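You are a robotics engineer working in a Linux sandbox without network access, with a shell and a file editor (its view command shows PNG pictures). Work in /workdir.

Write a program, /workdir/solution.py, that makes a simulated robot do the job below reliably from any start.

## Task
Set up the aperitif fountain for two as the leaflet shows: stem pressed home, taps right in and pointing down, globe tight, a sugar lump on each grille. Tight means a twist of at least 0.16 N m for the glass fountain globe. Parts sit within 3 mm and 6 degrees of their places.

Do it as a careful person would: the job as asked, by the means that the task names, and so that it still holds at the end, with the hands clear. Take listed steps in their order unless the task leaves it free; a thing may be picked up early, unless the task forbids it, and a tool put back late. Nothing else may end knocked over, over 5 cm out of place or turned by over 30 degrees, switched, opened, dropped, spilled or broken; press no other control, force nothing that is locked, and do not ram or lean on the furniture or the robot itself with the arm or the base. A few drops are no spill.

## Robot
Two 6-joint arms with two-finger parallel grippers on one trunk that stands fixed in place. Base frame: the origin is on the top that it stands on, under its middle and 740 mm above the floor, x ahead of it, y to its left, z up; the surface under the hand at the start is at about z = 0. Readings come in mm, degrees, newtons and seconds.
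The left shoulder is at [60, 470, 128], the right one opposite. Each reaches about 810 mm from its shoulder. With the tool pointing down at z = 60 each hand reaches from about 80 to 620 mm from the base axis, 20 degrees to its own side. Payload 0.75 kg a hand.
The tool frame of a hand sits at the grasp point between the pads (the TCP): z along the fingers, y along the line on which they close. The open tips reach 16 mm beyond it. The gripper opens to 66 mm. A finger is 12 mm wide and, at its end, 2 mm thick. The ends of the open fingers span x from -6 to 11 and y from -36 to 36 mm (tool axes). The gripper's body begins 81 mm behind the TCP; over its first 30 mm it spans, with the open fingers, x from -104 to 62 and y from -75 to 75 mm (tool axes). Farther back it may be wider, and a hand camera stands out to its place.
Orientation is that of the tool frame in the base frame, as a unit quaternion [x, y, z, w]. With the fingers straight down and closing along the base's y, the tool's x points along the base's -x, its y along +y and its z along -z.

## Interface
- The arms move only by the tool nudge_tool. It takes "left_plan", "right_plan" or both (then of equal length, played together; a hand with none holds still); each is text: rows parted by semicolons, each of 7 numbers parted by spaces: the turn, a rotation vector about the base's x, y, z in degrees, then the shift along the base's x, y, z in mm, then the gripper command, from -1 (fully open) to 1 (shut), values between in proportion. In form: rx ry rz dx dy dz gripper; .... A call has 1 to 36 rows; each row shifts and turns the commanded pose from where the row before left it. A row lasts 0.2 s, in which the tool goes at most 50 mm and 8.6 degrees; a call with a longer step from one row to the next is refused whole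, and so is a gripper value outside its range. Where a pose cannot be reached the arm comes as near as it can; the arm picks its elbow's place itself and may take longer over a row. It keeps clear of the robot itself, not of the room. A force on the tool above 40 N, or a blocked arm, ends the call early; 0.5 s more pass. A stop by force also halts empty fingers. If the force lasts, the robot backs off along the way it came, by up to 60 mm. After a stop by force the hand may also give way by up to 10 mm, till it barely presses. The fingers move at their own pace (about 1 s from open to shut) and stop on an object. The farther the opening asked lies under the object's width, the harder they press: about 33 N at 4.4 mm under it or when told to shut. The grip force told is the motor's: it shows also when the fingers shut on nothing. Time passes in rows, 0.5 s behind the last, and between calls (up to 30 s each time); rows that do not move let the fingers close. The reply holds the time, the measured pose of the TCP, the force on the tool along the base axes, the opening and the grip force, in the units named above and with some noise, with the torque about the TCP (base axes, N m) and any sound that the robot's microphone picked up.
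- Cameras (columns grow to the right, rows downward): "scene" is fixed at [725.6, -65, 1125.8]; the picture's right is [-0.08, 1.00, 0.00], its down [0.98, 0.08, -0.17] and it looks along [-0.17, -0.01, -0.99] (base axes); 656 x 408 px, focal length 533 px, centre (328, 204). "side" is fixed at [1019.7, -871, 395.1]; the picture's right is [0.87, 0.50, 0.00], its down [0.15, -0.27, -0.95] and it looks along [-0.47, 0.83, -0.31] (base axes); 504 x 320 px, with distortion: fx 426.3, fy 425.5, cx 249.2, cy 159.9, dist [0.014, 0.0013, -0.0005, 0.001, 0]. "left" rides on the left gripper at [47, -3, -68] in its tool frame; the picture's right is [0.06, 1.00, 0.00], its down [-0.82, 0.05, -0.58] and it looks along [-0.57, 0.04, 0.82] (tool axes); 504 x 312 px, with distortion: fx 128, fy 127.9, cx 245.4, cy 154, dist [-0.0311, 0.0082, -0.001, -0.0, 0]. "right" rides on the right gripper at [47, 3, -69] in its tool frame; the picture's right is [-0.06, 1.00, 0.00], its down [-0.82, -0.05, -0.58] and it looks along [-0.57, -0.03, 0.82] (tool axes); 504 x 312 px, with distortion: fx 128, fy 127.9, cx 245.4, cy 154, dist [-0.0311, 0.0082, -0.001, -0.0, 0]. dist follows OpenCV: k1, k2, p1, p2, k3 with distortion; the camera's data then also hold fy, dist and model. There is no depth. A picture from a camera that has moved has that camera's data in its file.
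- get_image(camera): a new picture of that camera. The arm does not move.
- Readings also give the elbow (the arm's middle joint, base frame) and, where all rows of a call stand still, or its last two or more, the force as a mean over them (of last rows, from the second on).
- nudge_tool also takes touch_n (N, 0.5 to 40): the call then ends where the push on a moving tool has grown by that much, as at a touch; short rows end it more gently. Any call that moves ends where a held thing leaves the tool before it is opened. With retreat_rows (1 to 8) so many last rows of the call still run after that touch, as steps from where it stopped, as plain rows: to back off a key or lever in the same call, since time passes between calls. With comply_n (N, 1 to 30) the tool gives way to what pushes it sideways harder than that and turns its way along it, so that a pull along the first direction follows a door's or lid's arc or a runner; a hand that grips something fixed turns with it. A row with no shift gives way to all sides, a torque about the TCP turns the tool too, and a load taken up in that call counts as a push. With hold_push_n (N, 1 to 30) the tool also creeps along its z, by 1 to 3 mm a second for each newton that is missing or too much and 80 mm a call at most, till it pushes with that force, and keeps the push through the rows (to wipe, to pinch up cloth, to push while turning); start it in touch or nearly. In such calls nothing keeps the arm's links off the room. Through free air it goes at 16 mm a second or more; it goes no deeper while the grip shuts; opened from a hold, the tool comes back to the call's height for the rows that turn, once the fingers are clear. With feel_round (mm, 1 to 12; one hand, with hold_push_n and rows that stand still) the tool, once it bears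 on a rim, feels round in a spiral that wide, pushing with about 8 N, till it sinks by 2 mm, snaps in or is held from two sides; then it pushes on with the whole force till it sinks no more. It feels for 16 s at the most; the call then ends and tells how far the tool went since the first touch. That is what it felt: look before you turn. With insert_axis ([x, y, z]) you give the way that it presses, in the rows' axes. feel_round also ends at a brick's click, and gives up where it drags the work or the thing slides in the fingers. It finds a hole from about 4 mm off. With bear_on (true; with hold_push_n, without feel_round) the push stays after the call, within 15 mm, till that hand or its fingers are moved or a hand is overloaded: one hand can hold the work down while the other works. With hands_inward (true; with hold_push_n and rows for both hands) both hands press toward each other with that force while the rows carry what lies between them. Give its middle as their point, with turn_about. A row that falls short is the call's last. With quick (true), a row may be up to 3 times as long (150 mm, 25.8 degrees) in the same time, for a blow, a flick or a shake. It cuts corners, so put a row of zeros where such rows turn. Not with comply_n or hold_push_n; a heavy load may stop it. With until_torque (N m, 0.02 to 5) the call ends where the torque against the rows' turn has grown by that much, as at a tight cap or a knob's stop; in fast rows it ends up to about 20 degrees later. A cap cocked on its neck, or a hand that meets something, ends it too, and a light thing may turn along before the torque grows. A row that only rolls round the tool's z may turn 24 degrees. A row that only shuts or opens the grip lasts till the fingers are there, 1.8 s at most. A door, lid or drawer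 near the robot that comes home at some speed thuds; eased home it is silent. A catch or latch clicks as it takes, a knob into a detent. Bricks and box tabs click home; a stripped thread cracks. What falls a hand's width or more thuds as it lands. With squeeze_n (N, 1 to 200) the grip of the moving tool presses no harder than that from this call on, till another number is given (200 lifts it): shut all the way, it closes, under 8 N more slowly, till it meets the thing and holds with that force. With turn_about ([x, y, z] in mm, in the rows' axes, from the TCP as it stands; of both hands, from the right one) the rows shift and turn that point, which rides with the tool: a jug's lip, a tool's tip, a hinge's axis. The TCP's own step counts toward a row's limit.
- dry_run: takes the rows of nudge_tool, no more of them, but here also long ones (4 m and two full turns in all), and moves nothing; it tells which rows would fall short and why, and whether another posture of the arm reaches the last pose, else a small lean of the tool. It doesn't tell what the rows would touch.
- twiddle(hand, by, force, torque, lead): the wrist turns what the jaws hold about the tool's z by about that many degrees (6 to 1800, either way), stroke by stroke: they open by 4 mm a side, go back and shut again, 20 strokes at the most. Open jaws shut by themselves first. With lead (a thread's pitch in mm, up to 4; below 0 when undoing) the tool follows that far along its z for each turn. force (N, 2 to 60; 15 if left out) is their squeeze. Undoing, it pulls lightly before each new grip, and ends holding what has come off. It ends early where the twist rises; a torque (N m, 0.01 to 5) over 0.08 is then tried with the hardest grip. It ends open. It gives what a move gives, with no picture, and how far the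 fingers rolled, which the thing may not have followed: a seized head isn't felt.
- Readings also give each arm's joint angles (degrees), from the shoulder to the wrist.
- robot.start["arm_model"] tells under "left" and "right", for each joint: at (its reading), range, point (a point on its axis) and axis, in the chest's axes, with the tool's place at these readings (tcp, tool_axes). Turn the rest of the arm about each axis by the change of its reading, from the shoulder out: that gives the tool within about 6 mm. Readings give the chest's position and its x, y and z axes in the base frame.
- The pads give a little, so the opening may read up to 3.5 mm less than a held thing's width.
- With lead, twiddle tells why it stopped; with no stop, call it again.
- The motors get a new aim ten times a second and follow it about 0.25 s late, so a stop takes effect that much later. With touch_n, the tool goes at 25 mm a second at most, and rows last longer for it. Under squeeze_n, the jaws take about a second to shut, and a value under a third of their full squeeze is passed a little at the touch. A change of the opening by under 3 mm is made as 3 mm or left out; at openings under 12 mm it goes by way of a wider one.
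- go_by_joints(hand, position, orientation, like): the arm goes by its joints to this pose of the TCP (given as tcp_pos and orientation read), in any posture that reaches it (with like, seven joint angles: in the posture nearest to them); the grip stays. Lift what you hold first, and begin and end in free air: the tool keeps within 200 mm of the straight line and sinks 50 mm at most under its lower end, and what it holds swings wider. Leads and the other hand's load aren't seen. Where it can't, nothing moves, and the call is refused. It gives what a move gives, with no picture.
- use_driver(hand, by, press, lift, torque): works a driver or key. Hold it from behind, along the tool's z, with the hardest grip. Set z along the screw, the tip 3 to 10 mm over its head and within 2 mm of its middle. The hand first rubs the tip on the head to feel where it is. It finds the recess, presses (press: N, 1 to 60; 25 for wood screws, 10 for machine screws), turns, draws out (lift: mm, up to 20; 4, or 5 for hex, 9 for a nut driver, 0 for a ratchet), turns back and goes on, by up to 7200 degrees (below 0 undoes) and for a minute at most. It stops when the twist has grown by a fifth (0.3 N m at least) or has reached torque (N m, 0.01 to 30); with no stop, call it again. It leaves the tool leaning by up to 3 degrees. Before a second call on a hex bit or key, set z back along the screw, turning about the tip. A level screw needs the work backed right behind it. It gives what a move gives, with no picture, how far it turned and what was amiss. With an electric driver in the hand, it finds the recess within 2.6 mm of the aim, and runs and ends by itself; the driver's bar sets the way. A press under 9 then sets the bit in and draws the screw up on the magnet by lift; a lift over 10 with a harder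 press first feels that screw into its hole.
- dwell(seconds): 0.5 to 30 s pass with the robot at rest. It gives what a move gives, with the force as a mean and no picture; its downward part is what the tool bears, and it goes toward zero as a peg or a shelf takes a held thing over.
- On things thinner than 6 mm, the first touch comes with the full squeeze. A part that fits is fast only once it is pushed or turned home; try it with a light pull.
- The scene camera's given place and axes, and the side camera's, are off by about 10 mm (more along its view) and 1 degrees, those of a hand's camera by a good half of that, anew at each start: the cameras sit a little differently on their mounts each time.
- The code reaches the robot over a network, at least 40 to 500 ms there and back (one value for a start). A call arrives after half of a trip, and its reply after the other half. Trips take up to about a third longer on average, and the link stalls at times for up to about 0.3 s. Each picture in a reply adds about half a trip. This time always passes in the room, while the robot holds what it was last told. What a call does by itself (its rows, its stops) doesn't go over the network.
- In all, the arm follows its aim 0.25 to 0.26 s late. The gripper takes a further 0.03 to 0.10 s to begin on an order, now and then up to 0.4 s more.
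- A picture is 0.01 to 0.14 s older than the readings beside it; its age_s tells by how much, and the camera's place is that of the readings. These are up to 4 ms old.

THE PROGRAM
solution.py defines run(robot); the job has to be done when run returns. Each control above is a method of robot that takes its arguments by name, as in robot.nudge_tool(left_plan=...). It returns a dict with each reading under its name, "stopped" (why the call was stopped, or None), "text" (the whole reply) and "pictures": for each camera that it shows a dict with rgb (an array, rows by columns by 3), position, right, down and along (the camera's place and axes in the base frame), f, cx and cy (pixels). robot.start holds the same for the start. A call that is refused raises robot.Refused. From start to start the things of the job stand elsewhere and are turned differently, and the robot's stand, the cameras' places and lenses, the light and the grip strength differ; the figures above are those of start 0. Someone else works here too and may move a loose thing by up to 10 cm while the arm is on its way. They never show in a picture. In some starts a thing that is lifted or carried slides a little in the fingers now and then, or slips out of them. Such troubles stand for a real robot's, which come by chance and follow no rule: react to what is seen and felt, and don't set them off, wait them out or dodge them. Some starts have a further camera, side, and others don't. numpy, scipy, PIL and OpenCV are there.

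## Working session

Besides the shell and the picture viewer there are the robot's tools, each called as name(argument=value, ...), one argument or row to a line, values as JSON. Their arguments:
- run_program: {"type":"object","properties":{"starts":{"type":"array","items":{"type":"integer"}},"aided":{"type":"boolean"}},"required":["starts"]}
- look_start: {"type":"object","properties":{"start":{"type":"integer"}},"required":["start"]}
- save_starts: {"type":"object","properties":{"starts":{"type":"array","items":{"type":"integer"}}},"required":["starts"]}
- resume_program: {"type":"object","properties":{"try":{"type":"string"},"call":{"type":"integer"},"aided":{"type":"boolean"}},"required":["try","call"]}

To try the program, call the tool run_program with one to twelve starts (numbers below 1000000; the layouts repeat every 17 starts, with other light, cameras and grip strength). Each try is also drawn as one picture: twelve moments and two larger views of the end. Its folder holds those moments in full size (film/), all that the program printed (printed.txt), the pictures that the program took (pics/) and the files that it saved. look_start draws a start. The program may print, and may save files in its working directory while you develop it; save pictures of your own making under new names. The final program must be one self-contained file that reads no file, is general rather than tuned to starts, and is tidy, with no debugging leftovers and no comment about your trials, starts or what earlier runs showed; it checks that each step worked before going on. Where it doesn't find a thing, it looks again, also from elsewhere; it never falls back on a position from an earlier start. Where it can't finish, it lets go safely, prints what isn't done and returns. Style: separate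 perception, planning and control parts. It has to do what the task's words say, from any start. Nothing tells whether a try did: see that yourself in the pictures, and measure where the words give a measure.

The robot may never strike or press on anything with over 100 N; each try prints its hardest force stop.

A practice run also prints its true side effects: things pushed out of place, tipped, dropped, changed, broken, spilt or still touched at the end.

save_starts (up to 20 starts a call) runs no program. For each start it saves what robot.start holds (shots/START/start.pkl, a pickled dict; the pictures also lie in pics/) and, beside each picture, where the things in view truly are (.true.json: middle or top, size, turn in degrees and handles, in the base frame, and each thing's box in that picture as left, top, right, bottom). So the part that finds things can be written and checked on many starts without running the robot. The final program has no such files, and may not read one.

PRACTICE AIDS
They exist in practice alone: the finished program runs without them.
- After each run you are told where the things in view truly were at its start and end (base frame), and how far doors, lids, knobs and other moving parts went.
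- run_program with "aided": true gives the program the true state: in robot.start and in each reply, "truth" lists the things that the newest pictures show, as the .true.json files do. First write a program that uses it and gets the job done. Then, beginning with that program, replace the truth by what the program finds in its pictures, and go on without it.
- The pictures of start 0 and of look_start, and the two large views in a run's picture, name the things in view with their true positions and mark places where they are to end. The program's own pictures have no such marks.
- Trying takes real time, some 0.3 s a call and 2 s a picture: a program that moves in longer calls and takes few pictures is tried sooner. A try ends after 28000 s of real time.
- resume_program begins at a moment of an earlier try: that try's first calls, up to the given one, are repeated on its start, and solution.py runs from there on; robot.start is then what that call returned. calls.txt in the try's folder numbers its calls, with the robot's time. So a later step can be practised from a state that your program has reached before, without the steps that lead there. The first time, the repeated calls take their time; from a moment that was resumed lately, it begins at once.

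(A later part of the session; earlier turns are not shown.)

```bash
cd /workdir && sed -n 270,520p src/12_job.py; cat exp/common.py; cat tr.sh build.sh
```

```text
        hand.travel(seat.holding(part, fit.depth + HOVER), 30)
        self.check_hold(hand, part)
        hand.glide(seat.holding(part, fit.depth + 9))
        for count, peck in enumerate(apply(frame(np.zeros(3), fit.way, Y), self.PECKS)):
            if count % 4 == 0:
                self.watch(hand, part, seat, lines)
            if count == 0:
                self.look(OTHER[hand.side])
                self.line_up(hand, part, seat, fit.depth + 5, tolerance=1.2)
            self.measure(hand, part)
            self.line_up(hand, part, seat, fit.depth + 3, peck)
            hand.press(seat.holding(part, fit.inside - 1.5, peck), seat.way(), apply(part.local, fit.tip), fit.probe, lead=2)
            if seat.height(part) < fit.inside:
                return
            hand.relax()
            hand.glide(seat.holding(part, fit.depth + 4), 4, free=False)
            self.jolted(seat)
        raise Trouble(f"the {part.kind.name} does not go in")

    def jolted(self, seat):
        """Allows for what a touch may have done to the plinth and to a tap in its socket."""
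        self.plinth.loosen([0.5, 0.5, 0, 0, 0, 0.3])
        if seat.host.kind is TAP:
            seat.host.loosen([0.3] * 3 + [0.7] * 3, seat.host.pose())

    def press_home(self, hand, part, seat):
        """Pushes a part to the end of its seat; tells whether it snapped in."""
        fit = FITS[part.kind]
        hand.press(seat.holding(part, -5, seat.aside(part)), seat.way(), apply(part.local, fit.tip), fit.force, lead=3)
        self.jolted(seat)
        return bool(hand.heard)

    def drag(self, transfer):
        """Slides the plinth over the table by its socket, in which it may turn a little."""
        hand, plinth, force = self.take(self.plinth, transfer), self.plinth, 7
        hand.push_point = hand.pinch
        for _ in range(7):
            before, rest = plinth.pose(), difference(transfer.goal, plinth.pose()) * [1, 1, 0, 0, 0, 1]
            size = max(norm(rest[:2]), 2 * abs(rest[5]))
            if size < 7:
                break
            step = rest * min(1, 25 / size)
            hand.push = force * rest[:3] / size
            hand.glide(nudged(before, step) @ inverse(plinth.local), 8, free=False)
            plinth.loosen([1, 1, 1, 1, 1, 3], plinth.pose() @ shift(32 * Z))
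            self.look(hand.side)
            force += 3 * (distance(plinth.pose(), before)[0] < 0.6 * norm(step[:2]))
        hand.relax()
        hand.set_jaws(opening_for(transfer.width))
        plinth.reset(None, frame(place(plinth.pose()) * [1, 1, 0], Z, plinth.pose()[:3, 0]), [4, 4, 0.3, 0.1, 0.1, 4])
        self.look(hand.side)
        hand.back_off()
        self.look(hand.side)

    def stroke(self, hand, seat, start, sweep, limits=None):
        """Turns a hand clockwise about a seat, till the twist passes the limit of a piece of the way.

        Gives the twists that were read, and the postures that lead back.
        """
        axis = seat.pose()
        arc = hand.postures(turn_about(place(axis), axis[:3, 2], -np.arange(0, sweep + 1, 3.0)) @ start)
        twists = []
        for first in range(1, len(arc) - 2, 3):
            hand.follow(arc[first:first + 3], 18, free=False)
            twists.append(hand.reply[hand.side + "_ft_torque"][2])
            if limits is not None and len(twists) > 1 and np.all(twists[-2:] > limits[len(twists) - 2:len(twists)]):
                break
        hand.relax()
        return np.array(twists), arc[3 * len(twists)::-1]

    def screw(self, globe, seat):
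        """Turns the globe down its stud, stroke by stroke, till it resists with more than the twist asked for."""
        poses, _, _, costs = grips(GLOBE)
        at = seat.pose() @ shift(3 * Z)
        plans = {side: plan_stroke(Space(self.room, side, [globe], alone=True), at, poses, costs) for side in SIDES}
        side = max(SIDES, key=lambda side: plans[side][1])
        hand, (grip, sweep) = self.hands[side], plans[side]
        if sweep < 27:
            raise Trouble("no hand can turn the globe")
        self.park(OTHER[side])
        hand.opening = Tool.OPEN
        hand.travel(at @ grip @ shift(-BACK_OFF * Z))
        self.view(OTHER[side], apply(at, 10 * Z), 170, [Z], keep_off=70, but=globe)
        free, turned, tight = [], 0, False
        while not tight and turned < 2200:
            self.plinth.loosen([1, 1, 0, 0, 0, 1])
            globe.loosen([0.2, 0.2, 1, 0.2, 0.2, 0])
            for camera in SIDES:
                self.look(camera)
            start = seat.pose() @ shift(Z * seat.height(globe)) @ grip
            hand.glide(start, 25)
            hand.settle(start, 1.5)
            if free:
                hand.set_jaws(0, 13 + max(0, turned - 1250) / 40)
            limits = np.quantile(free, 0.3, 0) + TIGHT if free else None
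            twists, way_back = self.stroke(hand, seat, start, sweep, limits)
            hand.set_jaws(Tool.OPEN)
            hand.follow(way_back, 30)
            turned += 9 * len(twists) * bool(free)
            tight = bool(free) and np.all(twists[-2:] > limits[len(twists) - 2:len(twists)]) and seat.height(globe) < 2
            if len(twists) == sweep // 9:
                free.append(twists)
        hand.back_off()
        if not tight:
            raise Trouble("the globe does not get tight")


class Job(Worker):
    """Does the steps of the leaflet in their order, checks each, and mends what goes wrong."""

    MOST_TROUBLES = 14

    def prepare(self):
        self.survey()
        for kind, host, places in STEPS:
            self.seats += [Seat(kind, body, local) for body in self.room.of_kind(host) for local in places]

    def place_plinth(self):
        transfer = plan_plinth(self.room, self.plinth)
        if transfer:
            self.drag(transfer)

    def choose(self, seats):
        """The part that is to go next into one of the open seats of a step, that seat, and the transfer."""
        parts = self.loose(seats[0].kind)
        for part in parts:
            if not part.inspected:
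                self.locate(part)
        plans = {(part, seat): plan_seating(self.room, part, part.pose(), seat) for part in parts for seat in seats}
        pairs = min((list(zip(order, seats)) for order in itertools.permutations(parts, len(seats))),
                    key=lambda pairs: sum(min(plans[pair].cost, 20) for pair in pairs))
        part, seat = min(pairs, key=lambda pair: plans[pair].cost)
        return part, seat, plans[part, seat]

    def fill(self, part, seat, transfer):
        """Takes a part to a seat, or lays it down where that is easier next time."""
        part.inspected = False
        detour = plan_detour(self.room, part, seat) if transfer.cost > 6 else transfer
        if detour.cost < transfer.cost - 2:
            return self.put_down(self.lift(part, detour), part, detour.goal)
        if not transfer.side:
            raise Trouble(f"no hand can take the {part.kind.name} to its place")
        hand = self.lift(part, transfer)
        seat.part = None
        cost, _, alike = plan_leaving(self.room, hand.side, part, seat.pose()[None], approach(seat))
        if cost > transfer.cost + 5:
            return self.put_down(hand, part)
        sweep = 0
        if part.kind is GLOBE:
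            grip, sweep = plan_stroke(Space(self.room, hand.side, alone=True), seat.pose(), inverse(part.local)[None], np.zeros(1))
            alike = inverse(grip @ part.local) if sweep else alike
        part.reset(hand.tool, part.pose() @ alike, [1, 0.4, 1, 1, 2, 1], hand.tool.pose() @ shift(hand.pinch))
        self.insert(hand, part, seat)
        snapped = self.press_home(hand, part, seat)
        if sweep > 8:
            hand.push = -2 * Z
            self.stroke(hand, seat, hand.tool.pose(), min(sweep, 45))
        self.let_go(hand, part, seat.host)
        seat.part, part.inspected = part, True
        self.confirm(seat, snapped)

    def confirm(self, seat, snapped=False):
        """Checks from several sides that a part sits as it should."""
        part, fit, lines = seat.part, FITS[seat.kind], []
        lengthwise, tilt = (0.3, 0.3) if snapped else (2.5, 2.5)
        part.reset(seat.host, seat.pose() @ shift(fit.way * fit.thread), [*np.maximum(fit.play, lengthwise * fit.way), *[tilt] * 3], seat.pose())
        sightings = 0
        for count, side in enumerate(SIDES * 2):
            if count > 1:
                lines.append(self.view(side, part.middle(), 100 + part.shape.radius, [Z, *lines], keep_off=22, but=part))
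            self.look(side)
            sightings += part.seen()
            if sightings > 1 and seat.holds(part):
                break
        if not sightings:
            seat.part, part.known, part.inspected = None, False, False
        if not sightings or not seat.holds(part):
            raise Trouble(f"the {part.kind.name} does not sit right")
        seat.done = not fit.thread

    def mend(self, seat):
        """Goes on with a part that is in its seat but not home."""
        part, fit = seat.part, FITS[seat.kind]
        if fit.thread and seat.holds(part):
            self.screw(part, seat)
            seat.done = True
            return
        within = seat.height(part) < fit.inside and fit.force > 5 and norm(seat.aside(part)) < 3
        way = seat.way() * (3 if within else fit.depth + 9)
        transfer = plan_either(self.room, part, part.pose(), seat.pose()[None], way, way)
        if not transfer.side:
            raise Trouble(f"no hand can get at the {part.kind.name}")
        if not within:
            transfer.cost = min(transfer.cost, 6)
            return self.fill(part, seat, transfer)
        hand = self.take(part, transfer)
        snapped = self.press_home(hand, part, seat)
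        self.let_go(hand, part, seat.host)
        self.confirm(seat, snapped)

    def recover(self):
        """Empties the hands, takes them out of the way, and sees whether the plinth is where it was."""
        for side, hand in self.hands.items():
            hand.relax()
            part = self.room.held_by(side)
            if part and hand.tool.gap < 3:
                self.room.lay(part, part.pose(), self.GUESSED)
                part.known, hand.weight = False, 0
            elif part:
                self.park(OTHER[side])
                nearest = min((seat for seat in self.seats if seat.kind is part.kind), key=lambda seat: norm(seat.offset(part)))
                if norm(nearest.offset(part)) < norm(approach(nearest)):
                    hand.glide(shift(approach(nearest) - nearest.way() * nearest.height(part)) @ hand.tool.pose(), 6, free=False)
                self.put_down(hand, part)
        self.park(*SIDES)
        self.look("scene")
        if not self.plinth.seen():
            self.find_plinth(self.outlooks())

    def advance(self):
        """Does the next thing that is to be done; tells whether there was any."""
        undone = [seat for seat in self.seats if not seat.done]
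        seats = [seat for seat in undone if seat.kind is undone[0].kind]
        begun = [seat for seat in seats if seat.part]
        if begun:
            self.mend(begun[0])
        elif seats:
            self.fill(*self.choose(seats))
        return bool(seats)

    def run(self):
        self.prepare()
        self.place_plinth()
        troubles, troubled = 0, False
        while troubles < self.MOST_TROUBLES:
            try:
                if troubled:
                    self.recover()
                troubled = False
                if not self.advance():
                    break
            except Trouble as trouble:
                print(f"Trouble: {trouble}.")
                troubles, troubled = troubles + 1, True
        self.park(*SIDES)

import pickle,time,traceback,os,io
np.set_printoptions(precision=2,suppress=True,linewidth=200)
def things_of(e): return e['truth'] if isinstance(e['truth'],list) else e['truth']['things']
KINDS={k.name:k for k in (PLINTH,LEAFLET,STEM,GLASS,GRILLE,LUMP,TAP,KEY,GLOBE,*BOARDS)}
BY_WORD=dict(stem=STEM,glass=GLASS,grille=GRILLE,lump=LUMP,tap=TAP,key=KEY,globe=GLOBE)
OUT=[]
def say(*a):
    s=' '.join(('%.2f'%x if isinstance(x,(float,np.floating)) else str(x)) for x in a)
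    open('trace.txt','a').write(s+'\n')
class Spy:
    """dev wrapper: counts and logs calls"""
    def __init__(s,robot): s.r=robot; s.start=robot.start; s.Refused=robot.Refused; s.n=0; s.log=[]; s.truth=None
    def __getattr__(s,name):
        def call(**k):
            r=getattr(s.r,name)(**k); s.n+=1
            if 'truth' in r and name=='get_image': s.truth=things_of(r)
            s.log.append((s.n,name,k,{a:b for a,b in r.items() if a not in('pictures',)}))
            if name!='get_image':
                extra=[l for l in r['text'].split('\n') if not l.startswith(('left_','right_','t:','chest'))]
                extra=[l for l in extra if l.strip()]
                extra=[l for l in extra if 'joints allow' not in l]
                if extra or r.get('stopped'): say('  #',s.n,extra)
            return r
        return call
class Pk(pickle.Pickler):
    def persistent_id(s,o):
        if isinstance(o,Spy): return 'robot'
        if isinstance(o,Kind) and o.name in KINDS: return 'k'+o.name
        if isinstance(o,Shape):
            for k in KINDS.values():
                if o is k.shape: return 's'+k.name
        if isinstance(o,type) and o.__name__ in globals() and globals()[o.__name__] is o and o.__module__==Kind.__module__: return 'c'+o.__name__
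    def reducer_override(s,o):
        if type(o).__module__==Kind.__module__ and not isinstance(o,type) and hasattr(o,'__dict__') and not callable(o):
            return object.__new__,(type(o),),{k:v for k,v in o.__dict__.items() if k not in('prepare','place_plinth','tints','standout','colours','greenery','hues')}
        return NotImplemented
def unpk(f,robot):
    class U(pickle.Unpickler):
        def persistent_load(s,i):
            return robot if i=='robot' else KINDS[i[1:]] if i[0]=='k' else KINDS[i[1:]].shape if i[0]=='s' else globals()[i[1:]]
    return U(open(f,'rb') if isinstance(f,str) else f).load()
def checkpoint(w,tag,*more):
    os.makedirs('ck',exist_ok=True); Pk(open('ck/%04d_%s.pkl'%(w.robot.n,tag),'wb')).dump((w.robot.n,w,*more)); say('== checkpoint',w.robot.n,tag)
def overlay(room,P,n):
    os.makedirs('ov',exist_ok=True); k=2.4
    im=cv2.resize(np.clip(P.rgb[...,::-1],0,255).astype(np.uint8),None,fx=k,fy=k,interpolation=cv2.INTER_CUBIC)
    P.pose=room.cameras[P.camera].pose()
    for b in room.bodies:
        if b.known and b.kind is not LEAFLET:
            for p in Edges(P,b.shape,b.pose(),room.blockers(P.camera,b),spacing=3).pixels:
                cv2.circle(im,(int(((p[0]+.5)*k-.5)*16),int(((p[1]+.5)*k-.5)*16)),14,(0,255,0) if b.seen() else (0,0,255) if b.match else (255,0,255),-1,cv2.LINE_AA,4)
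    cv2.imwrite('ov/%04d_%s.jpg'%(n,P.camera),im,[1,80])
def snapshot(w,P):
    import zlib
    os.makedirs('st',exist_ok=True); f=io.BytesIO(); Q=copy.copy(P); Q.rgb=P.rgb.astype(np.uint8)
    Pk(f).dump((w.room,Q,w.robot.truth)); open('st/%04d_%s.z'%(w.robot.n,P.camera),'wb').write(zlib.compress(f.getvalue(),1))
def unsnap(fn):
    import zlib
    room,P,truth=unpk(io.BytesIO(zlib.decompress(open(fn,'rb').read())),None); P.rgb=P.rgb.astype(np.float32)
    return room,P,truth
def look(w,camera,bodies=None):
    t=time.time(); P=w.photograph(camera); snapshot(w,P); w.room.see(P,bodies)
    say('  look',w.robot.n,camera,' '.join('%s:%.2f'%(b.kind.name.split()[-1],b.match) for b in w.room.bodies if b.match is not None and b.known),'(%.1fs)'%(time.time()-t))
    overlay(w.room,P,w.robot.n); return P
Scout.look=look
def traced(cls,name,fn):
    f=getattr(cls,name)
    def g(*a,**k):
        r=f(*a,**k); fn(r,*a,**k); return r
    setattr(cls,name,g)
def state(h):
    r=h.reply; s=h.side
    return 'F',np.array(r[s+'_contact_force']),'T',np.array(r[s+'_ft_torque']),'gap',h.tool.gap,'sur',h.command-h.linkage.joints-h.leads(h.linkage.joints).mean(0)
traced(Hand,'glide',lambda r,h,goal,*a,**k:say('    glide',h.robot.n,h.side[0],'miss',difference(h.tool.pose(),goal).round(1),'push',float(norm(h.push)),*state(h)))
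traced(Hand,'settle',lambda r,h,goal,*a,**k:say('    settle',h.robot.n,h.side[0],'%.1f'%r,difference(h.tool.pose(),goal).round(1)))
traced(Hand,'travel',lambda r,h,goal,*a,**k:say('    travel',h.robot.n,h.side[0],'q',h.linkage.joints.round(0),'miss',difference(h.tool.pose(),goal).round(1) if goal.ndim>1 else ''))
traced(Hand,'set_jaws',lambda r,h,*a,**k:say('    jaws',h.robot.n,a,'gap',h.tool.gap,'grip',h.reply[h.side+'_gripper_force']))
def true_of(w,part):
    c=[t for t in w.robot.truth or [] if 'size' in t and not t['name'].startswith('board') and t['name'].split()[-1]==part.kind.name.split()[-1]]
    if not c: return 'no truth'
    t=min(c,key=lambda t:norm(t['centre']-part.middle())); return t['centre'],t['yaw'],t['tilt'],'est',part.middle(),float(heading(part.pose()[:3,0])),float(angle_between(part.pose()[:3,2],Z))
def rel(part,seat): return difference(inverse(seat.pose())@part.pose()@shift(FITS[part.kind].tip),shift(FITS[part.kind].tip))
def nm(k): return k.name.split()[-1]
def before(cls,name,fn):
    f=getattr(cls,name)
    def g(*a,**k):
        fn(*a,**k); return f(*a,**k)
    setattr(cls,name,g)
def timed(name):
    f=globals()[name]
    def g(*a,**k):
        t=time.process_time(); r=f(*a,**k); t=time.process_time()-t
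        if t>4: say('    slow',name,'%.0fs'%t)
        return r
    globals()[name]=g
for _n in ('plan_seating','plan_detour','plan_plinth','plan_view','plan_stroke','fit_lying','fit_held','plan_laying_down'): timed(_n)
before(Job,'advance',lambda w:checkpoint(w,'next'))
before(Job,'recover',lambda w:checkpoint(w,'recover'))
traced(Scout,'survey',lambda r,w:[say('survey',b.kind.name,b.known,*true_of(w,b)) for b in w.room.bodies if b.kind not in BOARDS])
traced(Scout,'fit',lambda r,w,part,views:say('  fit',w.robot.n,nm(part.kind),r,part.match,*true_of(w,part)))
traced(Job,'choose',lambda r,w,seats:say('choose',nm(r[0].kind),r[2].side,'cost',r[2].cost,'width',r[2].width,*(['tilt',float(angle_between((r[2].goal@r[2].grip)[:3,2],-Z)),'xup',float((r[2].goal@r[2].grip)[2,0])] if r[2].side else [])))
before(Worker,'drag',lambda w,tr:say('drag',tr.side,tr.cost,difference(tr.goal,w.plinth.pose())[[0,1,5]]))
traced(Worker,'drag',lambda r,w,tr:say('dragged',difference(tr.goal,w.plinth.pose())[[0,1,5]],*true_of(w,w.plinth)))
traced(Worker,'lift',lambda r,w,part,tr:say('lifted',w.robot.n,nm(part.kind),difference(inverse(part.local),tr.grip).round(1),part.match,*true_of(w,part)))
traced(Worker,'measure',lambda r,w,hand,part:say('  measured',w.robot.n,*true_of(w,part)))
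traced(Hand,'press',lambda r,h,*a,**k:say('  pressed',h.robot.n,'left',r,'push',float(norm(h.push)),h.heard))
traced(Worker,'insert',lambda r,w,hand,part,seat:say('inside',w.robot.n,rel(part,seat)))
traced(Worker,'press_home',lambda r,w,hand,part,seat:say('home',w.robot.n,rel(part,seat),r))
traced(Worker,'put_down',lambda r,w,hand,part,*a:say('put down',w.robot.n,*true_of(w,part)))
traced(Job,'confirm',lambda r,w,seat,*a:say('CONFIRMED',w.robot.n,nm(seat.kind),rel(seat.part,seat),*true_of(w,seat.part),'plinth',*true_of(w,w.plinth)))
traced(Worker,'stroke',lambda r,w,hand,seat,*a:say('stroke',w.robot.n,r[0],'h',float(seat.height(w.room.of_kind(GLOBE)[0])),*true_of(w,w.room.of_kind(GLOBE)[0])[:2],*true_of(w,w.plinth)[:2]))
_print=print
def print(*a): say('!!!!',*a); _print(*a)
def run(robot):
    spy=Spy(robot); t=time.time()
    try:
        if robot.start['t']>0:
            spy.n,w=unpk(open('/workdir/exp/resume.txt').read().split()[0],spy); w.room.read(robot.start)
            w.prepare=w.place_plinth=lambda:None
            if 'recover' in open('/workdir/exp/resume.txt').read(): w.recover()
        else: w=Job(spy)
        main(w)
        say('END',[nm(s.kind) for s in w.seats if not s.done],'calls',spy.n,'real %.0f cpu %.0f'%(time.time()-t,time.process_time()))
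    except Exception: traceback.print_exc(); say(traceback.format_exc())
    pickle.dump(spy.log,open('log.pkl','wb'))
def main(w): w.run()
#!/bin/bash
# ./tr.sh RUN START [width] : short trace
grep -v "^    glide\|^  look\|^    travel\|^    settle\|^    jaws\|^== check\|^survey" /workdir/runs/$1_start$2/trace.txt | sed 's/  */ /g; s/\.0\([],]\)/\1/g; s/\.00 / /g' | cut -c1-${3:-170}
#!/bin/bash
# ./build.sh [dev files...] -> solution.py
cd /workdir; cat $(ls src/[0-9][0-9]_*.py | LC_ALL=C sort) "$@" > solution.py; python3 -m py_compile solution.py && wc -l solution.py
```

```bash
cd /workdir && sed -i 's/| sed/| grep -v "stops so far" | sed/' tr.sh && cat tr.sh && ./tr.sh 023 12 190 | head -120
```

```text
#!/bin/bash
# ./tr.sh RUN START [width] : short trace
grep -v "^    glide\|^  look\|^    travel\|^    settle\|^    jaws\|^== check\|^survey" /workdir/runs/$1_start$2/trace.txt | grep -v "stops so far" | sed 's/  */ /g; s/\.0\([],]\)/\1/g; s/\.00 / /g' | cut -c1-${3:-170}
drag left 0.09 [-10. 0. -16.]
dragged [ 0.37 -1.39 -1.84] [489, -28, 19] 171 0 est [494.93 -29.2 19.59] 171.39 0.10
 fit 27 stem True 0.64 [409, 263, 20] 140 89 est [413.26 262.65 21.24] 139.71 89.28
 fit 27 tap True 0.53 [530, 172, 17] 63 90 est [535.87 167.61 18.17] 60.51 92.74
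 fit 27 glass False 0.34 [465, 358, 49] -2 0 est [458.52 365.47 51.24] 150.20 17.31
choose stem left cost 2.16 width 44 tilt 90.11 xup 1.00
lifted 36 stem [-0. -0.3 2.7 -8.8 -0.1 0.1] 0.62 [409, 261, 53] 139 81 est [413.81 260.02 53.24] -40.33 80.52
 measured 47 [489, -28, 126] -8 1 est [494.76 -28.8 127.21] 172.30 0.35
 pressed 55 left -3.51 push 1.50 
inside 55 [ 0.95 -0.94 7.49 -0.22 -0.75 0.11]
 # 62 ['heard: snap']
 pressed 62 left 3.82 push 20 snap
home 62 [ 0.89 0.74 -1.18 0.28 -0.23 0.4 ] True
CONFIRMED 67 stem [-0.03 0.08 0.05 -0.13 -0.07 0.03] [489, -28, 104] -8 0 est [495.27 -28.25 105.37] 171.75 0.02 plinth [489, -28, 19] 171 0 est [495.23 -28.16 19.52] 171.72 0.13
 fit 72 glass False None [627, -194, 49] -14 0 est [ 633.32 -193.69 50.05] -131.58 4.36
 fit 76 glass False None [627, -194, 49] -14 0 est [ 655.31 -159.21 30.71] 81.67 91.37
 fit 82 glass False None [627, -194, 49] -14 0 est [ 357.52 -320.88 41.74] 151.79 79.50
 fit 89 glass False None [465, 358, 49] -2 0 est [443.77 355.96 59.4 ] 7.34 16.29
 fit 96 glass False None [627, -194, 49] -14 0 est [ 723.43 -343.67 56.55] 36.32 15.97
 fit 100 glass False None [627, -194, 49] -14 0 est [ 732.02 -332.25 26.78] -172.56 88.32
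 fit 107 glass False None [465, 358, 49] -2 0 est [452.89 416.5 27.85] 131.11 82.15
 fit 114 glass False None [627, -194, 49] -14 0 est [ 708.88 -130.18 22.45] -40.41 86.78
 fit 121 glass False None [465, 358, 49] -2 0 est [482.06 356.62 49.78] 15.55 20.92
 fit 125 glass False None [465, 358, 49] -2 0 est [490.56 391.9 37.33] 55.40 96.96
!!!! Trouble: a glass is nowhere to be seen.
 fit 135 glass False None [465, 358, 49] -2 0 est [457.27 360.65 56.46] 120.18 15.45
 fit 139 glass False None [465, 358, 49] -2 0 est [537.49 429.2 25.33] 10.91 92.49
 fit 145 glass False None [470, 362, 49] 14 0 est [707.71 464.83 22.02] 125.56 93.18
 fit 149 glass False None [470, 362, 49] 14 0 est [736.95 456.75 19.42] 0.42 91.59
 fit 156 glass False None [627, -194, 49] -14 0 est [ 723.54 -337.38 54.5 ] -29.93 15.29
 fit 160 glass False None [627, -194, 49] -14 0 est [ 713.35 -266.25 20.47] -57.69 91.17
 fit 167 glass False None [470, 362, 49] 14 0 est [465.83 422.31 27.24] 116.06 96.36
 fit 174 glass False None [627, -194, 49] -14 0 est [ 714.9 -125.79 20.01] 142.06 90.83
 fit 181 glass False None [470, 362, 49] 14 0 est [476.8 361.56 50.6 ] 32.29 4.54
 fit 185 glass False None [470, 362, 49] 14 0 est [483.12 402.13 34.58] 60.15 97.26
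!!!! Trouble: a glass is nowhere to be seen.
 fit 194 glass False None [470, 362, 49] 14 0 est [466.52 370.03 50.82] 153.71 18.56
 fit 198 glass False None [470, 362, 49] 14 0 est [490.98 404.62 26.13] 127.74 86.52
 fit 204 glass False None [470, 362, 49] 14 0 est [454.58 360.1 25.04] -161.69 89.02
 fit 208 glass False None [470, 362, 49] 14 0 est [475.04 345.79 44.69] -2.54 90.58
 fit 215 glass False None [627, -194, 49] -14 0 est [ 722.92 -329.12 56.43] 56.19 16.61
 fit 219 glass False None [627, -194, 49] -14 0 est [ 734.91 -311.46 21.12] -59.13 91.03
 fit 226 glass False None [470, 362, 49] 14 0 est [461.75 419.98 27.99] 96.54 95.20
 fit 233 glass False None [627, -194, 49] -14 0 est [ 721.89 -128.06 55. ] -15.47 17.48
 fit 240 glass False None [470, 362, 49] 14 0 est [487.32 373.82 32.26] -31.75 84.52
 fit 244 glass False None [470, 362, 49] 14 0 est [459.86 382.28 30.8 ] 174.92 92.67
!!!! Trouble: a glass is nowhere to be seen.
 fit 253 glass True 0.38 [627, -194, 49] -14 0 est [ 632.88 -193.34 48.72] -0.10 1.83
 fit 253 tap True 0.76 [517, -240, 18] -11 15 est [ 522.96 -241.64 17.86] -9.23 15.18
 fit 258 glass False None [470, 362, 49] 14 0 est [467.85 371.16 49.45] 146.51 12.99
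 fit 262 glass False None [470, 362, 49] 14 0 est [529.92 423.91 42.05] 165.92 85.14
 fit 268 glass False None [627, -194, 49] -14 0 est [ 357.25 -318. 39.6 ] 150.55 87.47
 fit 275 glass False None [470, 362, 49] 14 0 est [441.57 356.71 37.56] 12.87 85.08
 fit 282 glass False None [627, -194, 49] -14 0 est [ 708.67 -349.14 21.03] 125.05 91.38
 fit 286 glass False None [627, -194, 49] -14 0 est [ 710.16 -397.39 23. ] -79.24 90.80
 fit 293 glass False None [471, 364, 49] 18 1 est [462.9 427.98 27.66] 107.48 95.08
 fit 300 glass False None [627, -194, 49] -14 0 est [ 716.52 -128.13 57.23] 3.43 16.77
 fit 307 glass False None [471, 363, 49] 17 0 est [495.85 370.1 27.14] -9.01 86.32
 fit 311 glass False None [471, 363, 49] 17 0 est [473.41 393.65 31.34] 77.89 97.93
!!!! Trouble: a glass is nowhere to be seen.
 fit 320 glass False None [471, 363, 49] 17 0 est [466.68 370.97 49.83] 147.84 17.37
 fit 324 glass False None [471, 363, 49] 17 0 est [521.94 431.77 38.44] 174.76 85.86
 fit 330 glass False None [476, 354, 49] 32 0 est [717.72 466.88 17.53] -33.29 90.34
 fit 334 glass False None [476, 354, 49] 32 0 est [724.46 437.74 17.79] 94.76 87.46
 fit 341 glass False None [627, -194, 49] -14 0 est [ 719.08 -347.35 57.46] 10.40 16.75
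 fit 345 glass False None [627, -194, 49] -14 0 est [ 739.25 -325.49 31.25] -150.64 91.30
 fit 352 glass False None [476, 354, 49] 32 0 est [470.05 411.67 27.27] 71.62 94.26
 fit 359 glass False None [627, -194, 49] -14 0 est [ 695.33 -131.71 29.21] -41.95 85.43
 fit 366 glass False None [476, 354, 49] 33 0 est [481.06 360.51 48.73] 25.44 12.54
 fit 370 glass False None [476, 354, 49] 33 0 est [500.83 378.16 27.06] 49.80 85.15
!!!! Trouble: a glass is nowhere to be seen.
 fit 379 glass False None [476, 354, 49] 33 0 est [473.16 361.8 50.03] 144.52 17.85
 fit 383 glass False None [476, 354, 49] 33 0 est [529.23 423.58 36.89] -74.35 89.37
 fit 389 glass False None [476, 354, 49] 33 0 est [453.77 346.96 57.61] -103.26 15.50
 fit 393 glass False None [476, 354, 49] 33 0 est [498.02 382.62 28.36] -4.56 88.10
 fit 400 glass False None [627, -194, 49] -14 0 est [ 722.03 -339. 56.34] -16.50 14.65
 fit 404 glass False None [627, -194, 49] -14 0 est [ 732.6 -326.53 23.33] 123.09 87.18
 fit 411 glass False None [476, 354, 49] 33 0 est [468.68 412.26 27.57] 135.16 96.03
 fit 418 glass False None [627, -194, 49] -14 0 est [ 707.03 -127.59 37.69] -111.70 84.40
 fit 425 glass False None [476, 354, 49] 33 0 est [491.3 357.53 49.69] 30.98 15.74
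 fit 429 glass False None [476, 354, 49] 33 0 est [507.69 392.75 40.37] 116.33 94.02
!!!! Trouble: a glass is nowhere to be seen.
 fit 438 glass False None [476, 354, 49] 33 0 est [468.61 358.65 62.37] 43.63 10.78
 fit 442 glass False None [476, 354, 49] 33 0 est [501.23 412.04 26.45] 133.99 87.37
 fit 448 glass False None [476, 354, 49] 33 0 est [451.72 347.8 52.28] -1.48 14.47
 fit 452 glass False None [476, 354, 49] 33 0 est [518.78 380.63 40.55] 34.68 88.66
 fit 459 glass False None [627, -194, 49] -14 0 est [ 723.09 -337.78 53.87] -14.90 13.83
 fit 463 glass False None [627, -194, 49] -14 0 est [ 707.59 -272.19 32.54] 120.22 93.68
 fit 470 glass False None [476, 354, 49] 33 0 est [467.62 410.59 27.04] 44.79 94.87
 fit 477 glass False None [627, -194, 49] -14 0 est [ 707.76 -128.48 38.82] -52.50 89.34
 fit 484 glass False None [476, 354, 49] 33 0 est [489.47 355.31 46.99] 15.12 9.99
 fit 488 glass False None [476, 354, 49] 33 0 est [491.71 381.29 44.6 ] -162.08 85.31
!!!! Trouble: a glass is nowhere to be seen.
 fit 497 glass False None [476, 354, 49] 33 0 est [476.95 360.89 48.7 ] 144.43 9.42
 fit 501 glass False None [476, 354, 49] 33 0 est [512.89 400.28 33.73] 175.58 83.56
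 fit 507 glass False None [475, 354, 49] 58 0 est [711.86 464.99 25.4 ] -27.12 90.10
 fit 511 glass False None [475, 354, 49] 58 0 est [729.01 465.81 54.84] 75.35 18.73
 fit 518 glass False None [627, -194, 49] -14 0 est [ 725.05 -319.92 52.29] 45.39 15.99
 fit 522 glass False None [627, -194, 49] -14 0 est [ 712.82 -273.37 34.18] -116.15 88.36
 fit 529 glass False None [475, 354, 49] 58 0 est [472.26 412.84 37.78] 103.96 92.48
 fit 537 glass False None [627, -194, 49] -14 0 est [ 716.24 -119.89 58.2 ] 33.65 17.49
 fit 544 glass False None [475, 354, 49] 58 0 est [483.99 354.29 47.78] 6.83 3.97
 fit 548 glass False None [475, 354, 49] 58 0 est [491.94 378.63 27.31] 91.72 84.81
!!!! Trouble: a glass is nowhere to be seen.
 fit 557 glass False None [475, 354, 49] 58 0 est [472.4 361.2 50.14] 147.09 18.88
 fit 561 glass False None [490, 380, 49] 39 0 est [537.84 420.21 21.29] -139.04 90.57
 fit 567 glass False None [493, 378, 49] 55 0 est [494.08 382.7 50.91] 134.48 11.21
 fit 571 glass False None [493, 378, 49] 55 0 est [507.97 416.63 41.56] 64.39 94.57
 fit 578 glass False None [627, -194, 49] -14 0 est [ 721.86 -326.97 56.47] -29.93 15.21
 fit 582 glass False None [627, -194, 49] -14 0 est [ 740.03 -304.06 25.46] -53.53 91.56
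 fit 589 glass False None [496, 391, 50] 74 3 est [485.44 453.41 21.13] 92.19 84.09
 fit 596 glass False None [627, -194, 49] -14 0 est [ 702.09 -123.92 27.02] 45.01 86.57
 fit 603 glass False None [497, 389, 49] 74 0 est [525.17 403.46 52. ] -143.79 16.52
 fit 607 glass False None [497, 389, 49] 74 0 est [478.21 417.64 48.06] 37.33 87.04
!!!! Trouble: a glass is nowhere to be seen.
 fit 616 glass False None [497, 389, 49] 74 0 est [495.19 394.79 55.54] 142.24 17.46
 fit 620 glass False None [497, 389, 49] 74 0 est [510.91 433.12 25.59] -12.36 89.68
 fit 626 glass False None [497, 389, 49] 74 0 est [712.69 363.83 27.26] 154.42 91.52
 fit 633 glass False None [627, -194, 49] -14 0 est [ 723.57 -345.76 53.15] 29.78 13.53
 fit 640 glass False None [497, 389, 49] 74 0 est [501.51 460.25 26.44] 70.20 84.75
```

```bash
cd /workdir && grep -n "out of reach" runs/02[23]_start*/trace.txt | cut -c1-600 | head; cat zz.py; cat dev.py
```

```text
runs/023_start0/trace.txt:289:  # 291 ["right hand out of reach, approached as far as the arm can: row 9 (row 9: the arm would meet the robot's body; short by 18.0 mm and 6.0 degrees)"]
# python3 zz.py KIND half run:n ... : zoom on the body of that kind nearest to the view axis, after the look
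exec(open('/workdir/dev.py').read()); load_common()
tiles=[]; kind=BY_WORD.get(sys.argv[1],PLINTH); H=float(sys.argv[2])
for a in sys.argv[3:]:
    run,n=a.split(':'); run=run if '_' in run else run.replace('.','_start'); room,P,T=snap(run,int(n)); room.see(P); P.pose=room.cameras[P.camera].pose()
    g=min(room.of_kind(kind),key=lambda b:norm(b.middle()-place(P.pose))*(1+angle_between(b.middle()-place(P.pose),P.pose[:3,2])/60))
    uv=P.project(g.middle()); half=P.focal[0]*H/norm(g.middle()-place(P.pose))
    marks=[(Edges(P,b.shape,b.pose(),room.blockers(P.camera,b)).pixels,(0,0,255) if b is g else (0,200,0)) for b in room.bodies if b.known and b.kind is not LEAFLET]
    tiles+=[zoom(P,uv,half,340,label='%s %s %s'%(a,P.camera,g.match and round(g.match,2))),zoom(P,uv,half,340,marks)]
sheet(tiles,4)
import glob,pickle,sys,time,json,os
for _f in sorted(glob.glob('/workdir/src/[0-9][0-9]_*.py')): exec(compile(open(_f).read(),_f,'exec'))
np.set_printoptions(precision=2,suppress=True,linewidth=200)
def load(p): return pickle.load(open(p,'rb'))
def start_of(s): return load(f'/workdir/shots/{s}/start.pkl')
def sheet(tiles,cols,fn='/workdir/v/a.jpg'):
    tiles=list(tiles)
    while len(tiles)%cols: tiles.append(tiles[0]*0)
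    cv2.imwrite(fn,np.vstack([np.hstack(tiles[i:i+cols]) for i in range(0,len(tiles),cols)]),[1,88])
def zoom(P,uv,half,size,marks=(),gamma=0.85,label=''):
    size=np.broadcast_to(size,2); k=size[0]/(2*half); M=np.array([[k,0,size[0]/2-uv[0]*k],[0,k,size[1]/2-uv[1]*k]])
    im=cv2.warpAffine(P.rgb[...,::-1],M,tuple(int(s) for s in size),flags=cv2.INTER_CUBIC)
    im=np.ascontiguousarray((255*(np.clip(im,0,255)/255.)**gamma).astype(np.uint8))
    for pts,col in marks:
        for p in np.asarray(pts).reshape(-1,2)@M[:,:2].T+M[:,2]:
            if np.all(np.abs(p)<5000): cv2.circle(im,(int(p[0]*16),int(p[1]*16)),18,col,-1,cv2.LINE_AA,4)
    cv2.putText(im,str(label),(4,16),0,0.5,(0,0,255),1)
    return im
def tcp_read(r,h):
    T=shift(r[h+'_tcp_pos']); T[:3,:3]=Rotation.from_quat(r[h+'_orientation']).as_matrix(); return T
def load_common():
    g=globals(); src=open('/workdir/exp/common.py').read().replace("open('trace.txt','a').write(s+'\\n')","pass"); src=src[:src.index('_print=print')]
    exec(compile(src,'common','exec'),g)
def snaps(run): return sorted(glob.glob(f'/workdir/runs/{run}/st/*.z'))
def snap(run,n): return unsnap(max(f for f in snaps(run) if int(f.split('/')[-1][:4])<=n))
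```

```bash
cd /workdir && ./tr.sh 023 12 170 | grep -v "fit .* glass False\|glass is nowhere" | tail -n +17 | head -40; echo ======; ./tr.sh 023 1 170 | grep -n -i "grille" | head -20
```

```text
choose glass right cost 0 width 51.70 tilt 60.05 xup 0.87
lifted 696 glass [-0.8 -3.6 -1.5 2.1 1. 0.6] 0.40 [627, -194, 89] -13 1 est [ 631.31 -194.43 90.49] 73.95 1.15
 measured 709 [560, -40, 67] 83 1 est [565.31 -40.76 68.6 ] 170.38 0.62
 pressed 716 left 4.37 push 1.50 
 measured 720 [559, -38, 68] 84 2 est [564.71 -39.37 68.76] 171.22 0.18
 pressed 726 left 2.92 push 1.50 
 measured 730 [559, -38, 67] 84 2 est [564.22 -39.63 67.69] 171.29 0.59
 pressed 734 left 3.75 push 1.50 
 measured 738 [560, -38, 67] 83 2 est [565.65 -39.78 69.67] 170.70 1.41
 pressed 743 left 7.65 push 1.50 
 measured 748 [560, -39, 67] 84 1 est [565.31 -40.85 69.14] 170.88 0.37
 pressed 758 left 0.99 push 1.50 
inside 758 [ 1.4 -0.29 1.99 -0.19 -0.12 0.11]
 pressed 760 left 7.68 push 1.50 
home 760 [ 1.59 -1.87 2.68 -0.5 -0.28 -0.3 ] False
CONFIRMED 765 glass [-0.25 0.06 -0.12 0.98 -1.2 -0.12] [559, -38, 61] 84 0 est [564.78 -38.98 60.64] 171.22 1.58 plinth [489, -28, 19] 171 0 est [494.34 -28.88 19.36] 171
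choose glass left cost 0.11 width 51.70 tilt 39.93 xup -0.64
lifted 775 glass [-1.6 2.3 -0.6 -0.8 0.5 -0.2] 0.41 [498, 389, 93] 73 0 est [503.5 388.16 93.46] -74.85 0.43
 measured 787 [420, -18, 70] -40 1 est [425.4 -18.2 71.01] 171.57 0.86
 pressed 797 left 1.40 push 1.50 
inside 797 [ 0.26 0.62 2.4 0.2 -0.08 -0.1 ]
 pressed 799 left 7.51 push 1.50 
home 799 [-0.79 1.75 2.51 0.29 0.25 0.08] False
CONFIRMED 808 glass [-0.8 -0.31 -0.19 -1.34 -0.47 0. ] [420, -18, 61] -40 0 est [426.66 -19.21 60.74] 171.29 1.49 plinth [489, -28, 19] 172 0 est [494.77 -28.98 19.35] 17
 fit 813 grille True 0.59 [655, 287, 16] 174 0 est [661.64 285.02 16.23] -124.39 0.15
 fit 813 lump True 0.82 [626, 367, 14] 86 0 est [633.2 365.52 13.94] 85.42 1.16
 fit 818 grille True 0.39 [623, -322, 16] 89 0 est [ 627.93 -323.62 19.77] -118.84 9.72
choose grille left cost 0.68 width 58.40 tilt 39.94 xup -0.64
lifted 830 grille [-0.5 0.7 1.3 0.3 0.7 -0. ] 0.70 [658, 289, 62] 174 0 est [665.45 287.51 60.76] -168.86 0.56
 measured 838 [419, -16, 115] 156 1 est [425.47 -17.76 115.17] 170.96 0.81
 pressed 842 left -0.44 push 1.50 
inside 842 [ 0.38 -1.17 1.56 -0.16 -0.09 -0.31]
 pressed 845 left 5.63 push 1.50 
home 845 [-1.25 0.26 0.63 0.59 0.18 0.37] False
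CONFIRMED 850 grille [-1.55 0.75 -0.29 0.48 -0.94 -0.82] [421, -17, 103] 157 0 est [427.24 -19.27 102.63] 170.54 1.12 plinth [489, -28, 19] 172 0 est [494.78 -28.81 19.32
choose grille right cost 1.54 width 58.40 tilt 60.02 xup -0.87
!!!! Trouble: the grille is not where it was.
 fit 861 grille True 0.35 [623, -322, 16] 89 0 est [ 628.2 -323.03 20.15] -117.90 8.96
choose grille right cost 1.55 width 58.40 tilt 60.02 xup -0.87
!!!! Trouble: the grille is not where it was.
======
48: fit 233 grille True 0.78 [595, 298, 16] 170 0 est [586.74 304.63 17.79] -3.81 0.33
52: fit 238 grille True 0.46 [654, -476, 16] 126 0 est [ 648.14 -470.84 19.78] -149.53 9.16
54:choose grille left cost 0.80 width 58.40 tilt 39.95 xup 0.64
55:lifted 247 grille [-0.4 0.4 0.2 -1.2 -1.5 -0. ] 0.92 [593, 297, 59] 170 0 est [585.38 304.32 59.23] 146.33 1.68
61:CONFIRMED 269 grille [ 0.94 -2.01 -0.12 0.13 -2.2 -1.49] [403, -100, 103] -139 0 est [395.32 -94.39 102.48] -164.18 2.10 plinth [471, -81, 19] -163 0 est [463.44 -75.07 1
62:choose grille right cost 2.07 width 58.40 tilt 60.13 xup -0.87
63:!!!! Trouble: the grille is not where it was.
64: fit 281 grille True 0.81 [654, -476, 16] 126 0 est [ 648.6 -470.44 15.2 ] 100.88 0.82
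66:choose grille right cost 3.36 width 58.40 tilt 60.13 xup -0.87
67:lifted 292 grille [ 0.1 -0.4 1.9 -0.3 -0.2 -0. ] 0.64 [653, -475, 59] 126 0 est [ 647.62 -469.56 58.88] 146.32 0.90
73:CONFIRMED 315 grille [ 0.86 0.23 0.37 0.45 -0.34 -1.45] [537, -61, 103] 178 0 est [529.32 -55. 103.22] -164.40 0.39 plinth [471, -81, 19] -163 0 est [463.22 -74.89 19.21]
```

```bash
cd /workdir && export OMP_NUM_THREADS=1 && grep -n "look 81[4-8]\|look 85[0-9]\|look 86[01]" runs/023_start12/trace.txt | cut -c1-200; cat g8.py; python3 zz.py grille 60 023.12:816 023.12:818 023.12:853 023.12:861
```

```text
945:  look 816 right board:0.74 plinth:0.59 globe:0.53 tap:0.48 (0.8s)
947:  look 818 right board:0.59 board:0.43 plinth:0.58 stem:0.54 lump:0.82 (1.1s)
985:  look 850 right board:0.63 plinth:0.53 grille:0.44 stem:0.57 tap:0.37 (0.8s)
991:  look 853 right board:0.63 board:0.38 plinth:0.49 grille:0.31 stem:0.62 tap:0.44 lump:0.85 (0.8s)
995:  look 857 scene board:0.75 board:0.80 plinth:0.67 grille:0.56 grille:0.68 stem:0.44 globe:0.65 tap:0.50 tap:0.33 glass:0.39 (2.9s)
998:  look 859 right board:0.72 plinth:0.55 stem:0.33 globe:0.45 tap:0.49 (0.8s)
1000:  look 861 right board:0.65 board:0.43 plinth:0.53 tap:0.51 lump:0.86 (0.9s)
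exec(open('/workdir/g7.py').read().split("if __name__")[0])
blur=1.0; rows=[]
prof=eval(sys.argv[1]) if len(sys.argv)>1 else full
outside = [(0, 0), (24, 0), (24, 4), (9.4, 14.8), (20.3, 30), (25.8, 61), (25.9, 82), (0, 82)]
GLASS.shape=Shape(1.5, shade=1, glassy=True).turned(outside, opaque=False, seen=False).turned(prof).finish()
for run,n,t,tilt,e,pose,vs,spot in D:
    if tilt>0 or n<30: continue
    for P,b in vs: P.__dict__['greenery']=Layer(cv2.merge([3900*blurred(np.clip(P.tints[1],-0.02,0.05),blur)]*3))
    pose,m,sc=fit_lying(GLASS,t*[1,1,0]+Z*(8 if t[2]>47 else 0),vs)
    mid=apply(pose,GLASS.shape.middle); pose=shift(mid*[1,1,0]+Z*(t[2]-41))
    for i,(P,b) in enumerate(vs):
        E=Edges(P,GLASS.shape,pose,b).search(4); s=E.strengths[:,0]; r=E.offsets[:,0]*norm(apply(pose,E.local)-place(P.pose))/P.focal[0]
        rows+=[(i,l[2],c,rr,ss) for l,c,rr,ss in zip(E.local,E.contours,r,s)]
R=np.array(rows)
for i in (0,1):
  for lo,hi in ((-1,.1),(.1,4.1),(4.1,15),(15,22),(22,31),(31,40),(40,50),(50,61),(61,72),(72,81.9),(81.9,83)):
    for c in (1,0):
        k=(R[:,0]==i)&(R[:,1]>lo)&(R[:,1]<=hi)&(R[:,2]==c)
        if k.sum()>20: print('view',i,'z',lo,hi,'contour',c,'n',k.sum(),'res quartiles',np.quantile(R[k,3],[.25,.5,.75]),'strength',np.quantile(R[k,4],[.25,.5,.75]).round(0))
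```

View /workdir/v/a.jpg

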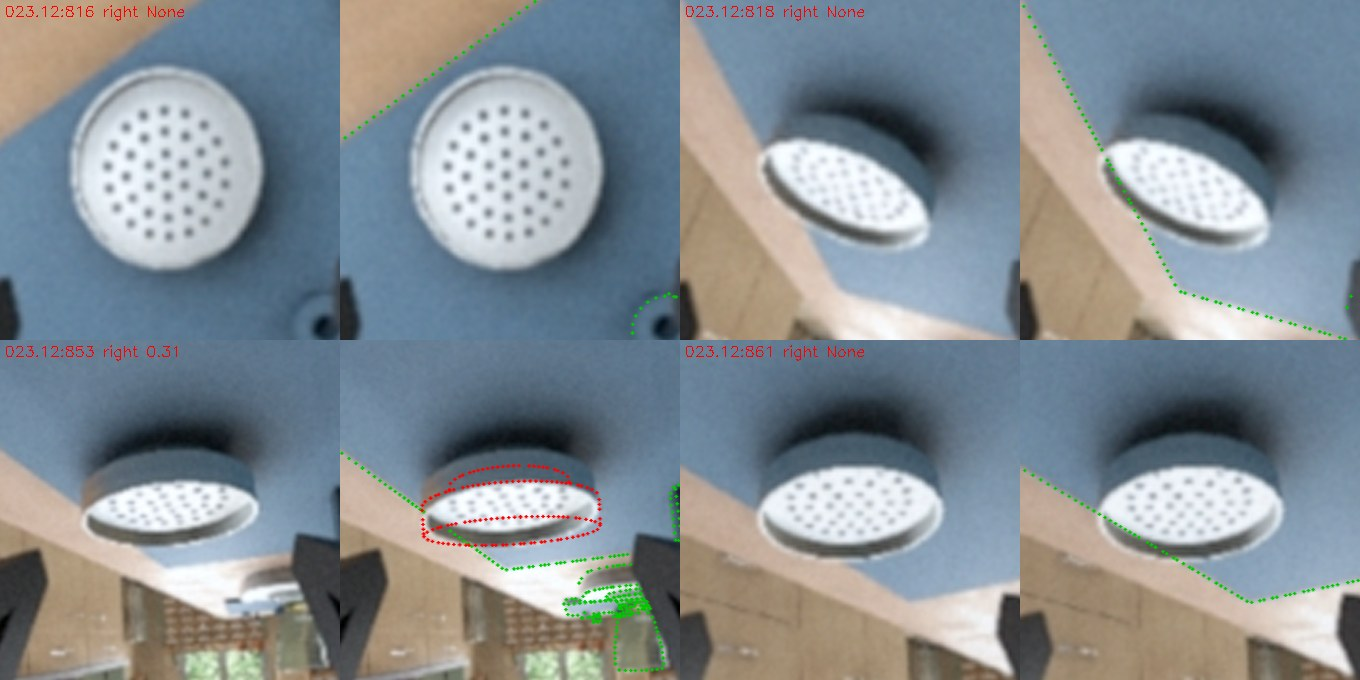

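```bash
cd /workdir && cat g4.py g7.py; ls runs | tail -20; du -sh runs; df -h /workdir | tail -1
```

```text
exec(open('/workdir/dev.py').read()); load_common()
tiles=[]
for a in sys.argv[1:]:
    run,n=a.split(':'); room,P,T=snap(run if '_' in run else '023_start'+run,int(n)); P.pose=room.cameras[P.camera].pose()
    gs=sorted(room.of_kind(GLASS),key=lambda b:angle_between(b.middle()-place(P.pose),P.pose[:3,2])); g=gs[0]
    uv=P.project(g.middle()); half=P.focal[0]*70/norm(g.middle()-place(P.pose))
    E=Edges(P,g.shape,g.pose(),room.blockers(P.camera,g))
    tiles.append(zoom(P,uv,half,330,label=a))
    Q=copy.copy(P); Q.rgb=np.repeat(np.clip(128+P.tints[1]*3500,0,255)[...,None],3,2)
    tiles.append(zoom(Q,uv,half,330,[(E.pixels,(0,0,255))],gamma=1))
sheet(tiles,4)
exec(open('/workdir/dev.py').read()); load_common()
D=unpk('v/glass.pkl',None)
D=[d for d in D if d[3]<80 or d[1]<400]
for d in D:
    for P,b in d[6]: P.rgb=P.rgb.astype(np.float32)
def variant(blur,gain,prof,name):
    outside = [(0, 0), (24, 0), (24, 4), (9.4, 14.8), (20.3, 30), (25.8, 61), (25.9, 82), (0, 82)]
    GLASS.shape=Shape(1.5, shade=1, glassy=True).turned(outside, opaque=False, seen=False).turned(prof).finish()
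    R=[];F=[]
    for run,n,t,tilt,e,pose,vs,spot in D:
        for P,b in vs: P.__dict__['greenery']=Layer(cv2.merge([gain*blurred(np.clip(P.tints[1],-0.02,0.05),blur)]*3))
        ts=t*[1,1,0]+Z*(8 if t[2]>47 else 4 if t[2]>43 else 0)
        pose,m,sc=fit_lying(GLASS,ts+[4,-3,0],vs); mid=apply(pose,GLASS.shape.middle)
        R.append([*(mid-t),angle_between(pose[:3,2],Z)-tilt,m])
        if len(R)%3==0: F.append(fit_lying(GLASS,ts+[-45,60,0],vs)[1])
    R=np.array(R); good=norm(R[:,:3])<6
    print(name,blur,'bad',(~good).sum(),'of',len(R),'rms',np.sqrt((R[good,:4]**2).mean(0)),'mean z %.1f'%R[good,2].mean(),'match',np.quantile(R[good,4],[0,.2,.5]),'false',np.quantile(F,[.5,1]),flush=True)
full=[(0, 0), (24, 0), (24, 4), (8, 15.5), (18.6, 30.5), (24, 61), (24.6, 82), (0, 82)]
bowl=[(0,17),(9, 17), (18.6, 30.5), (24, 61), (24.6, 82), (0, 82)]
if __name__=='__main__':
    for blur in eval(sys.argv[1]):
        variant(blur,2600*(1+blur/2),full,'full'); variant(blur,2600*(1+blur/2),bowl,'bowl')
013_start3
014_start20
014_start3
014_start37
015_start5
016_start3
016_start4
016_start9
017_start9
018_start9
019_start9
020_start9
022_start0
022_start1
022_start12
022_start7
023_start0
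023_start1
023_start12
023_start2
1.6G	runs
/dev/vda        252G  3.1G   79G   4% /
```

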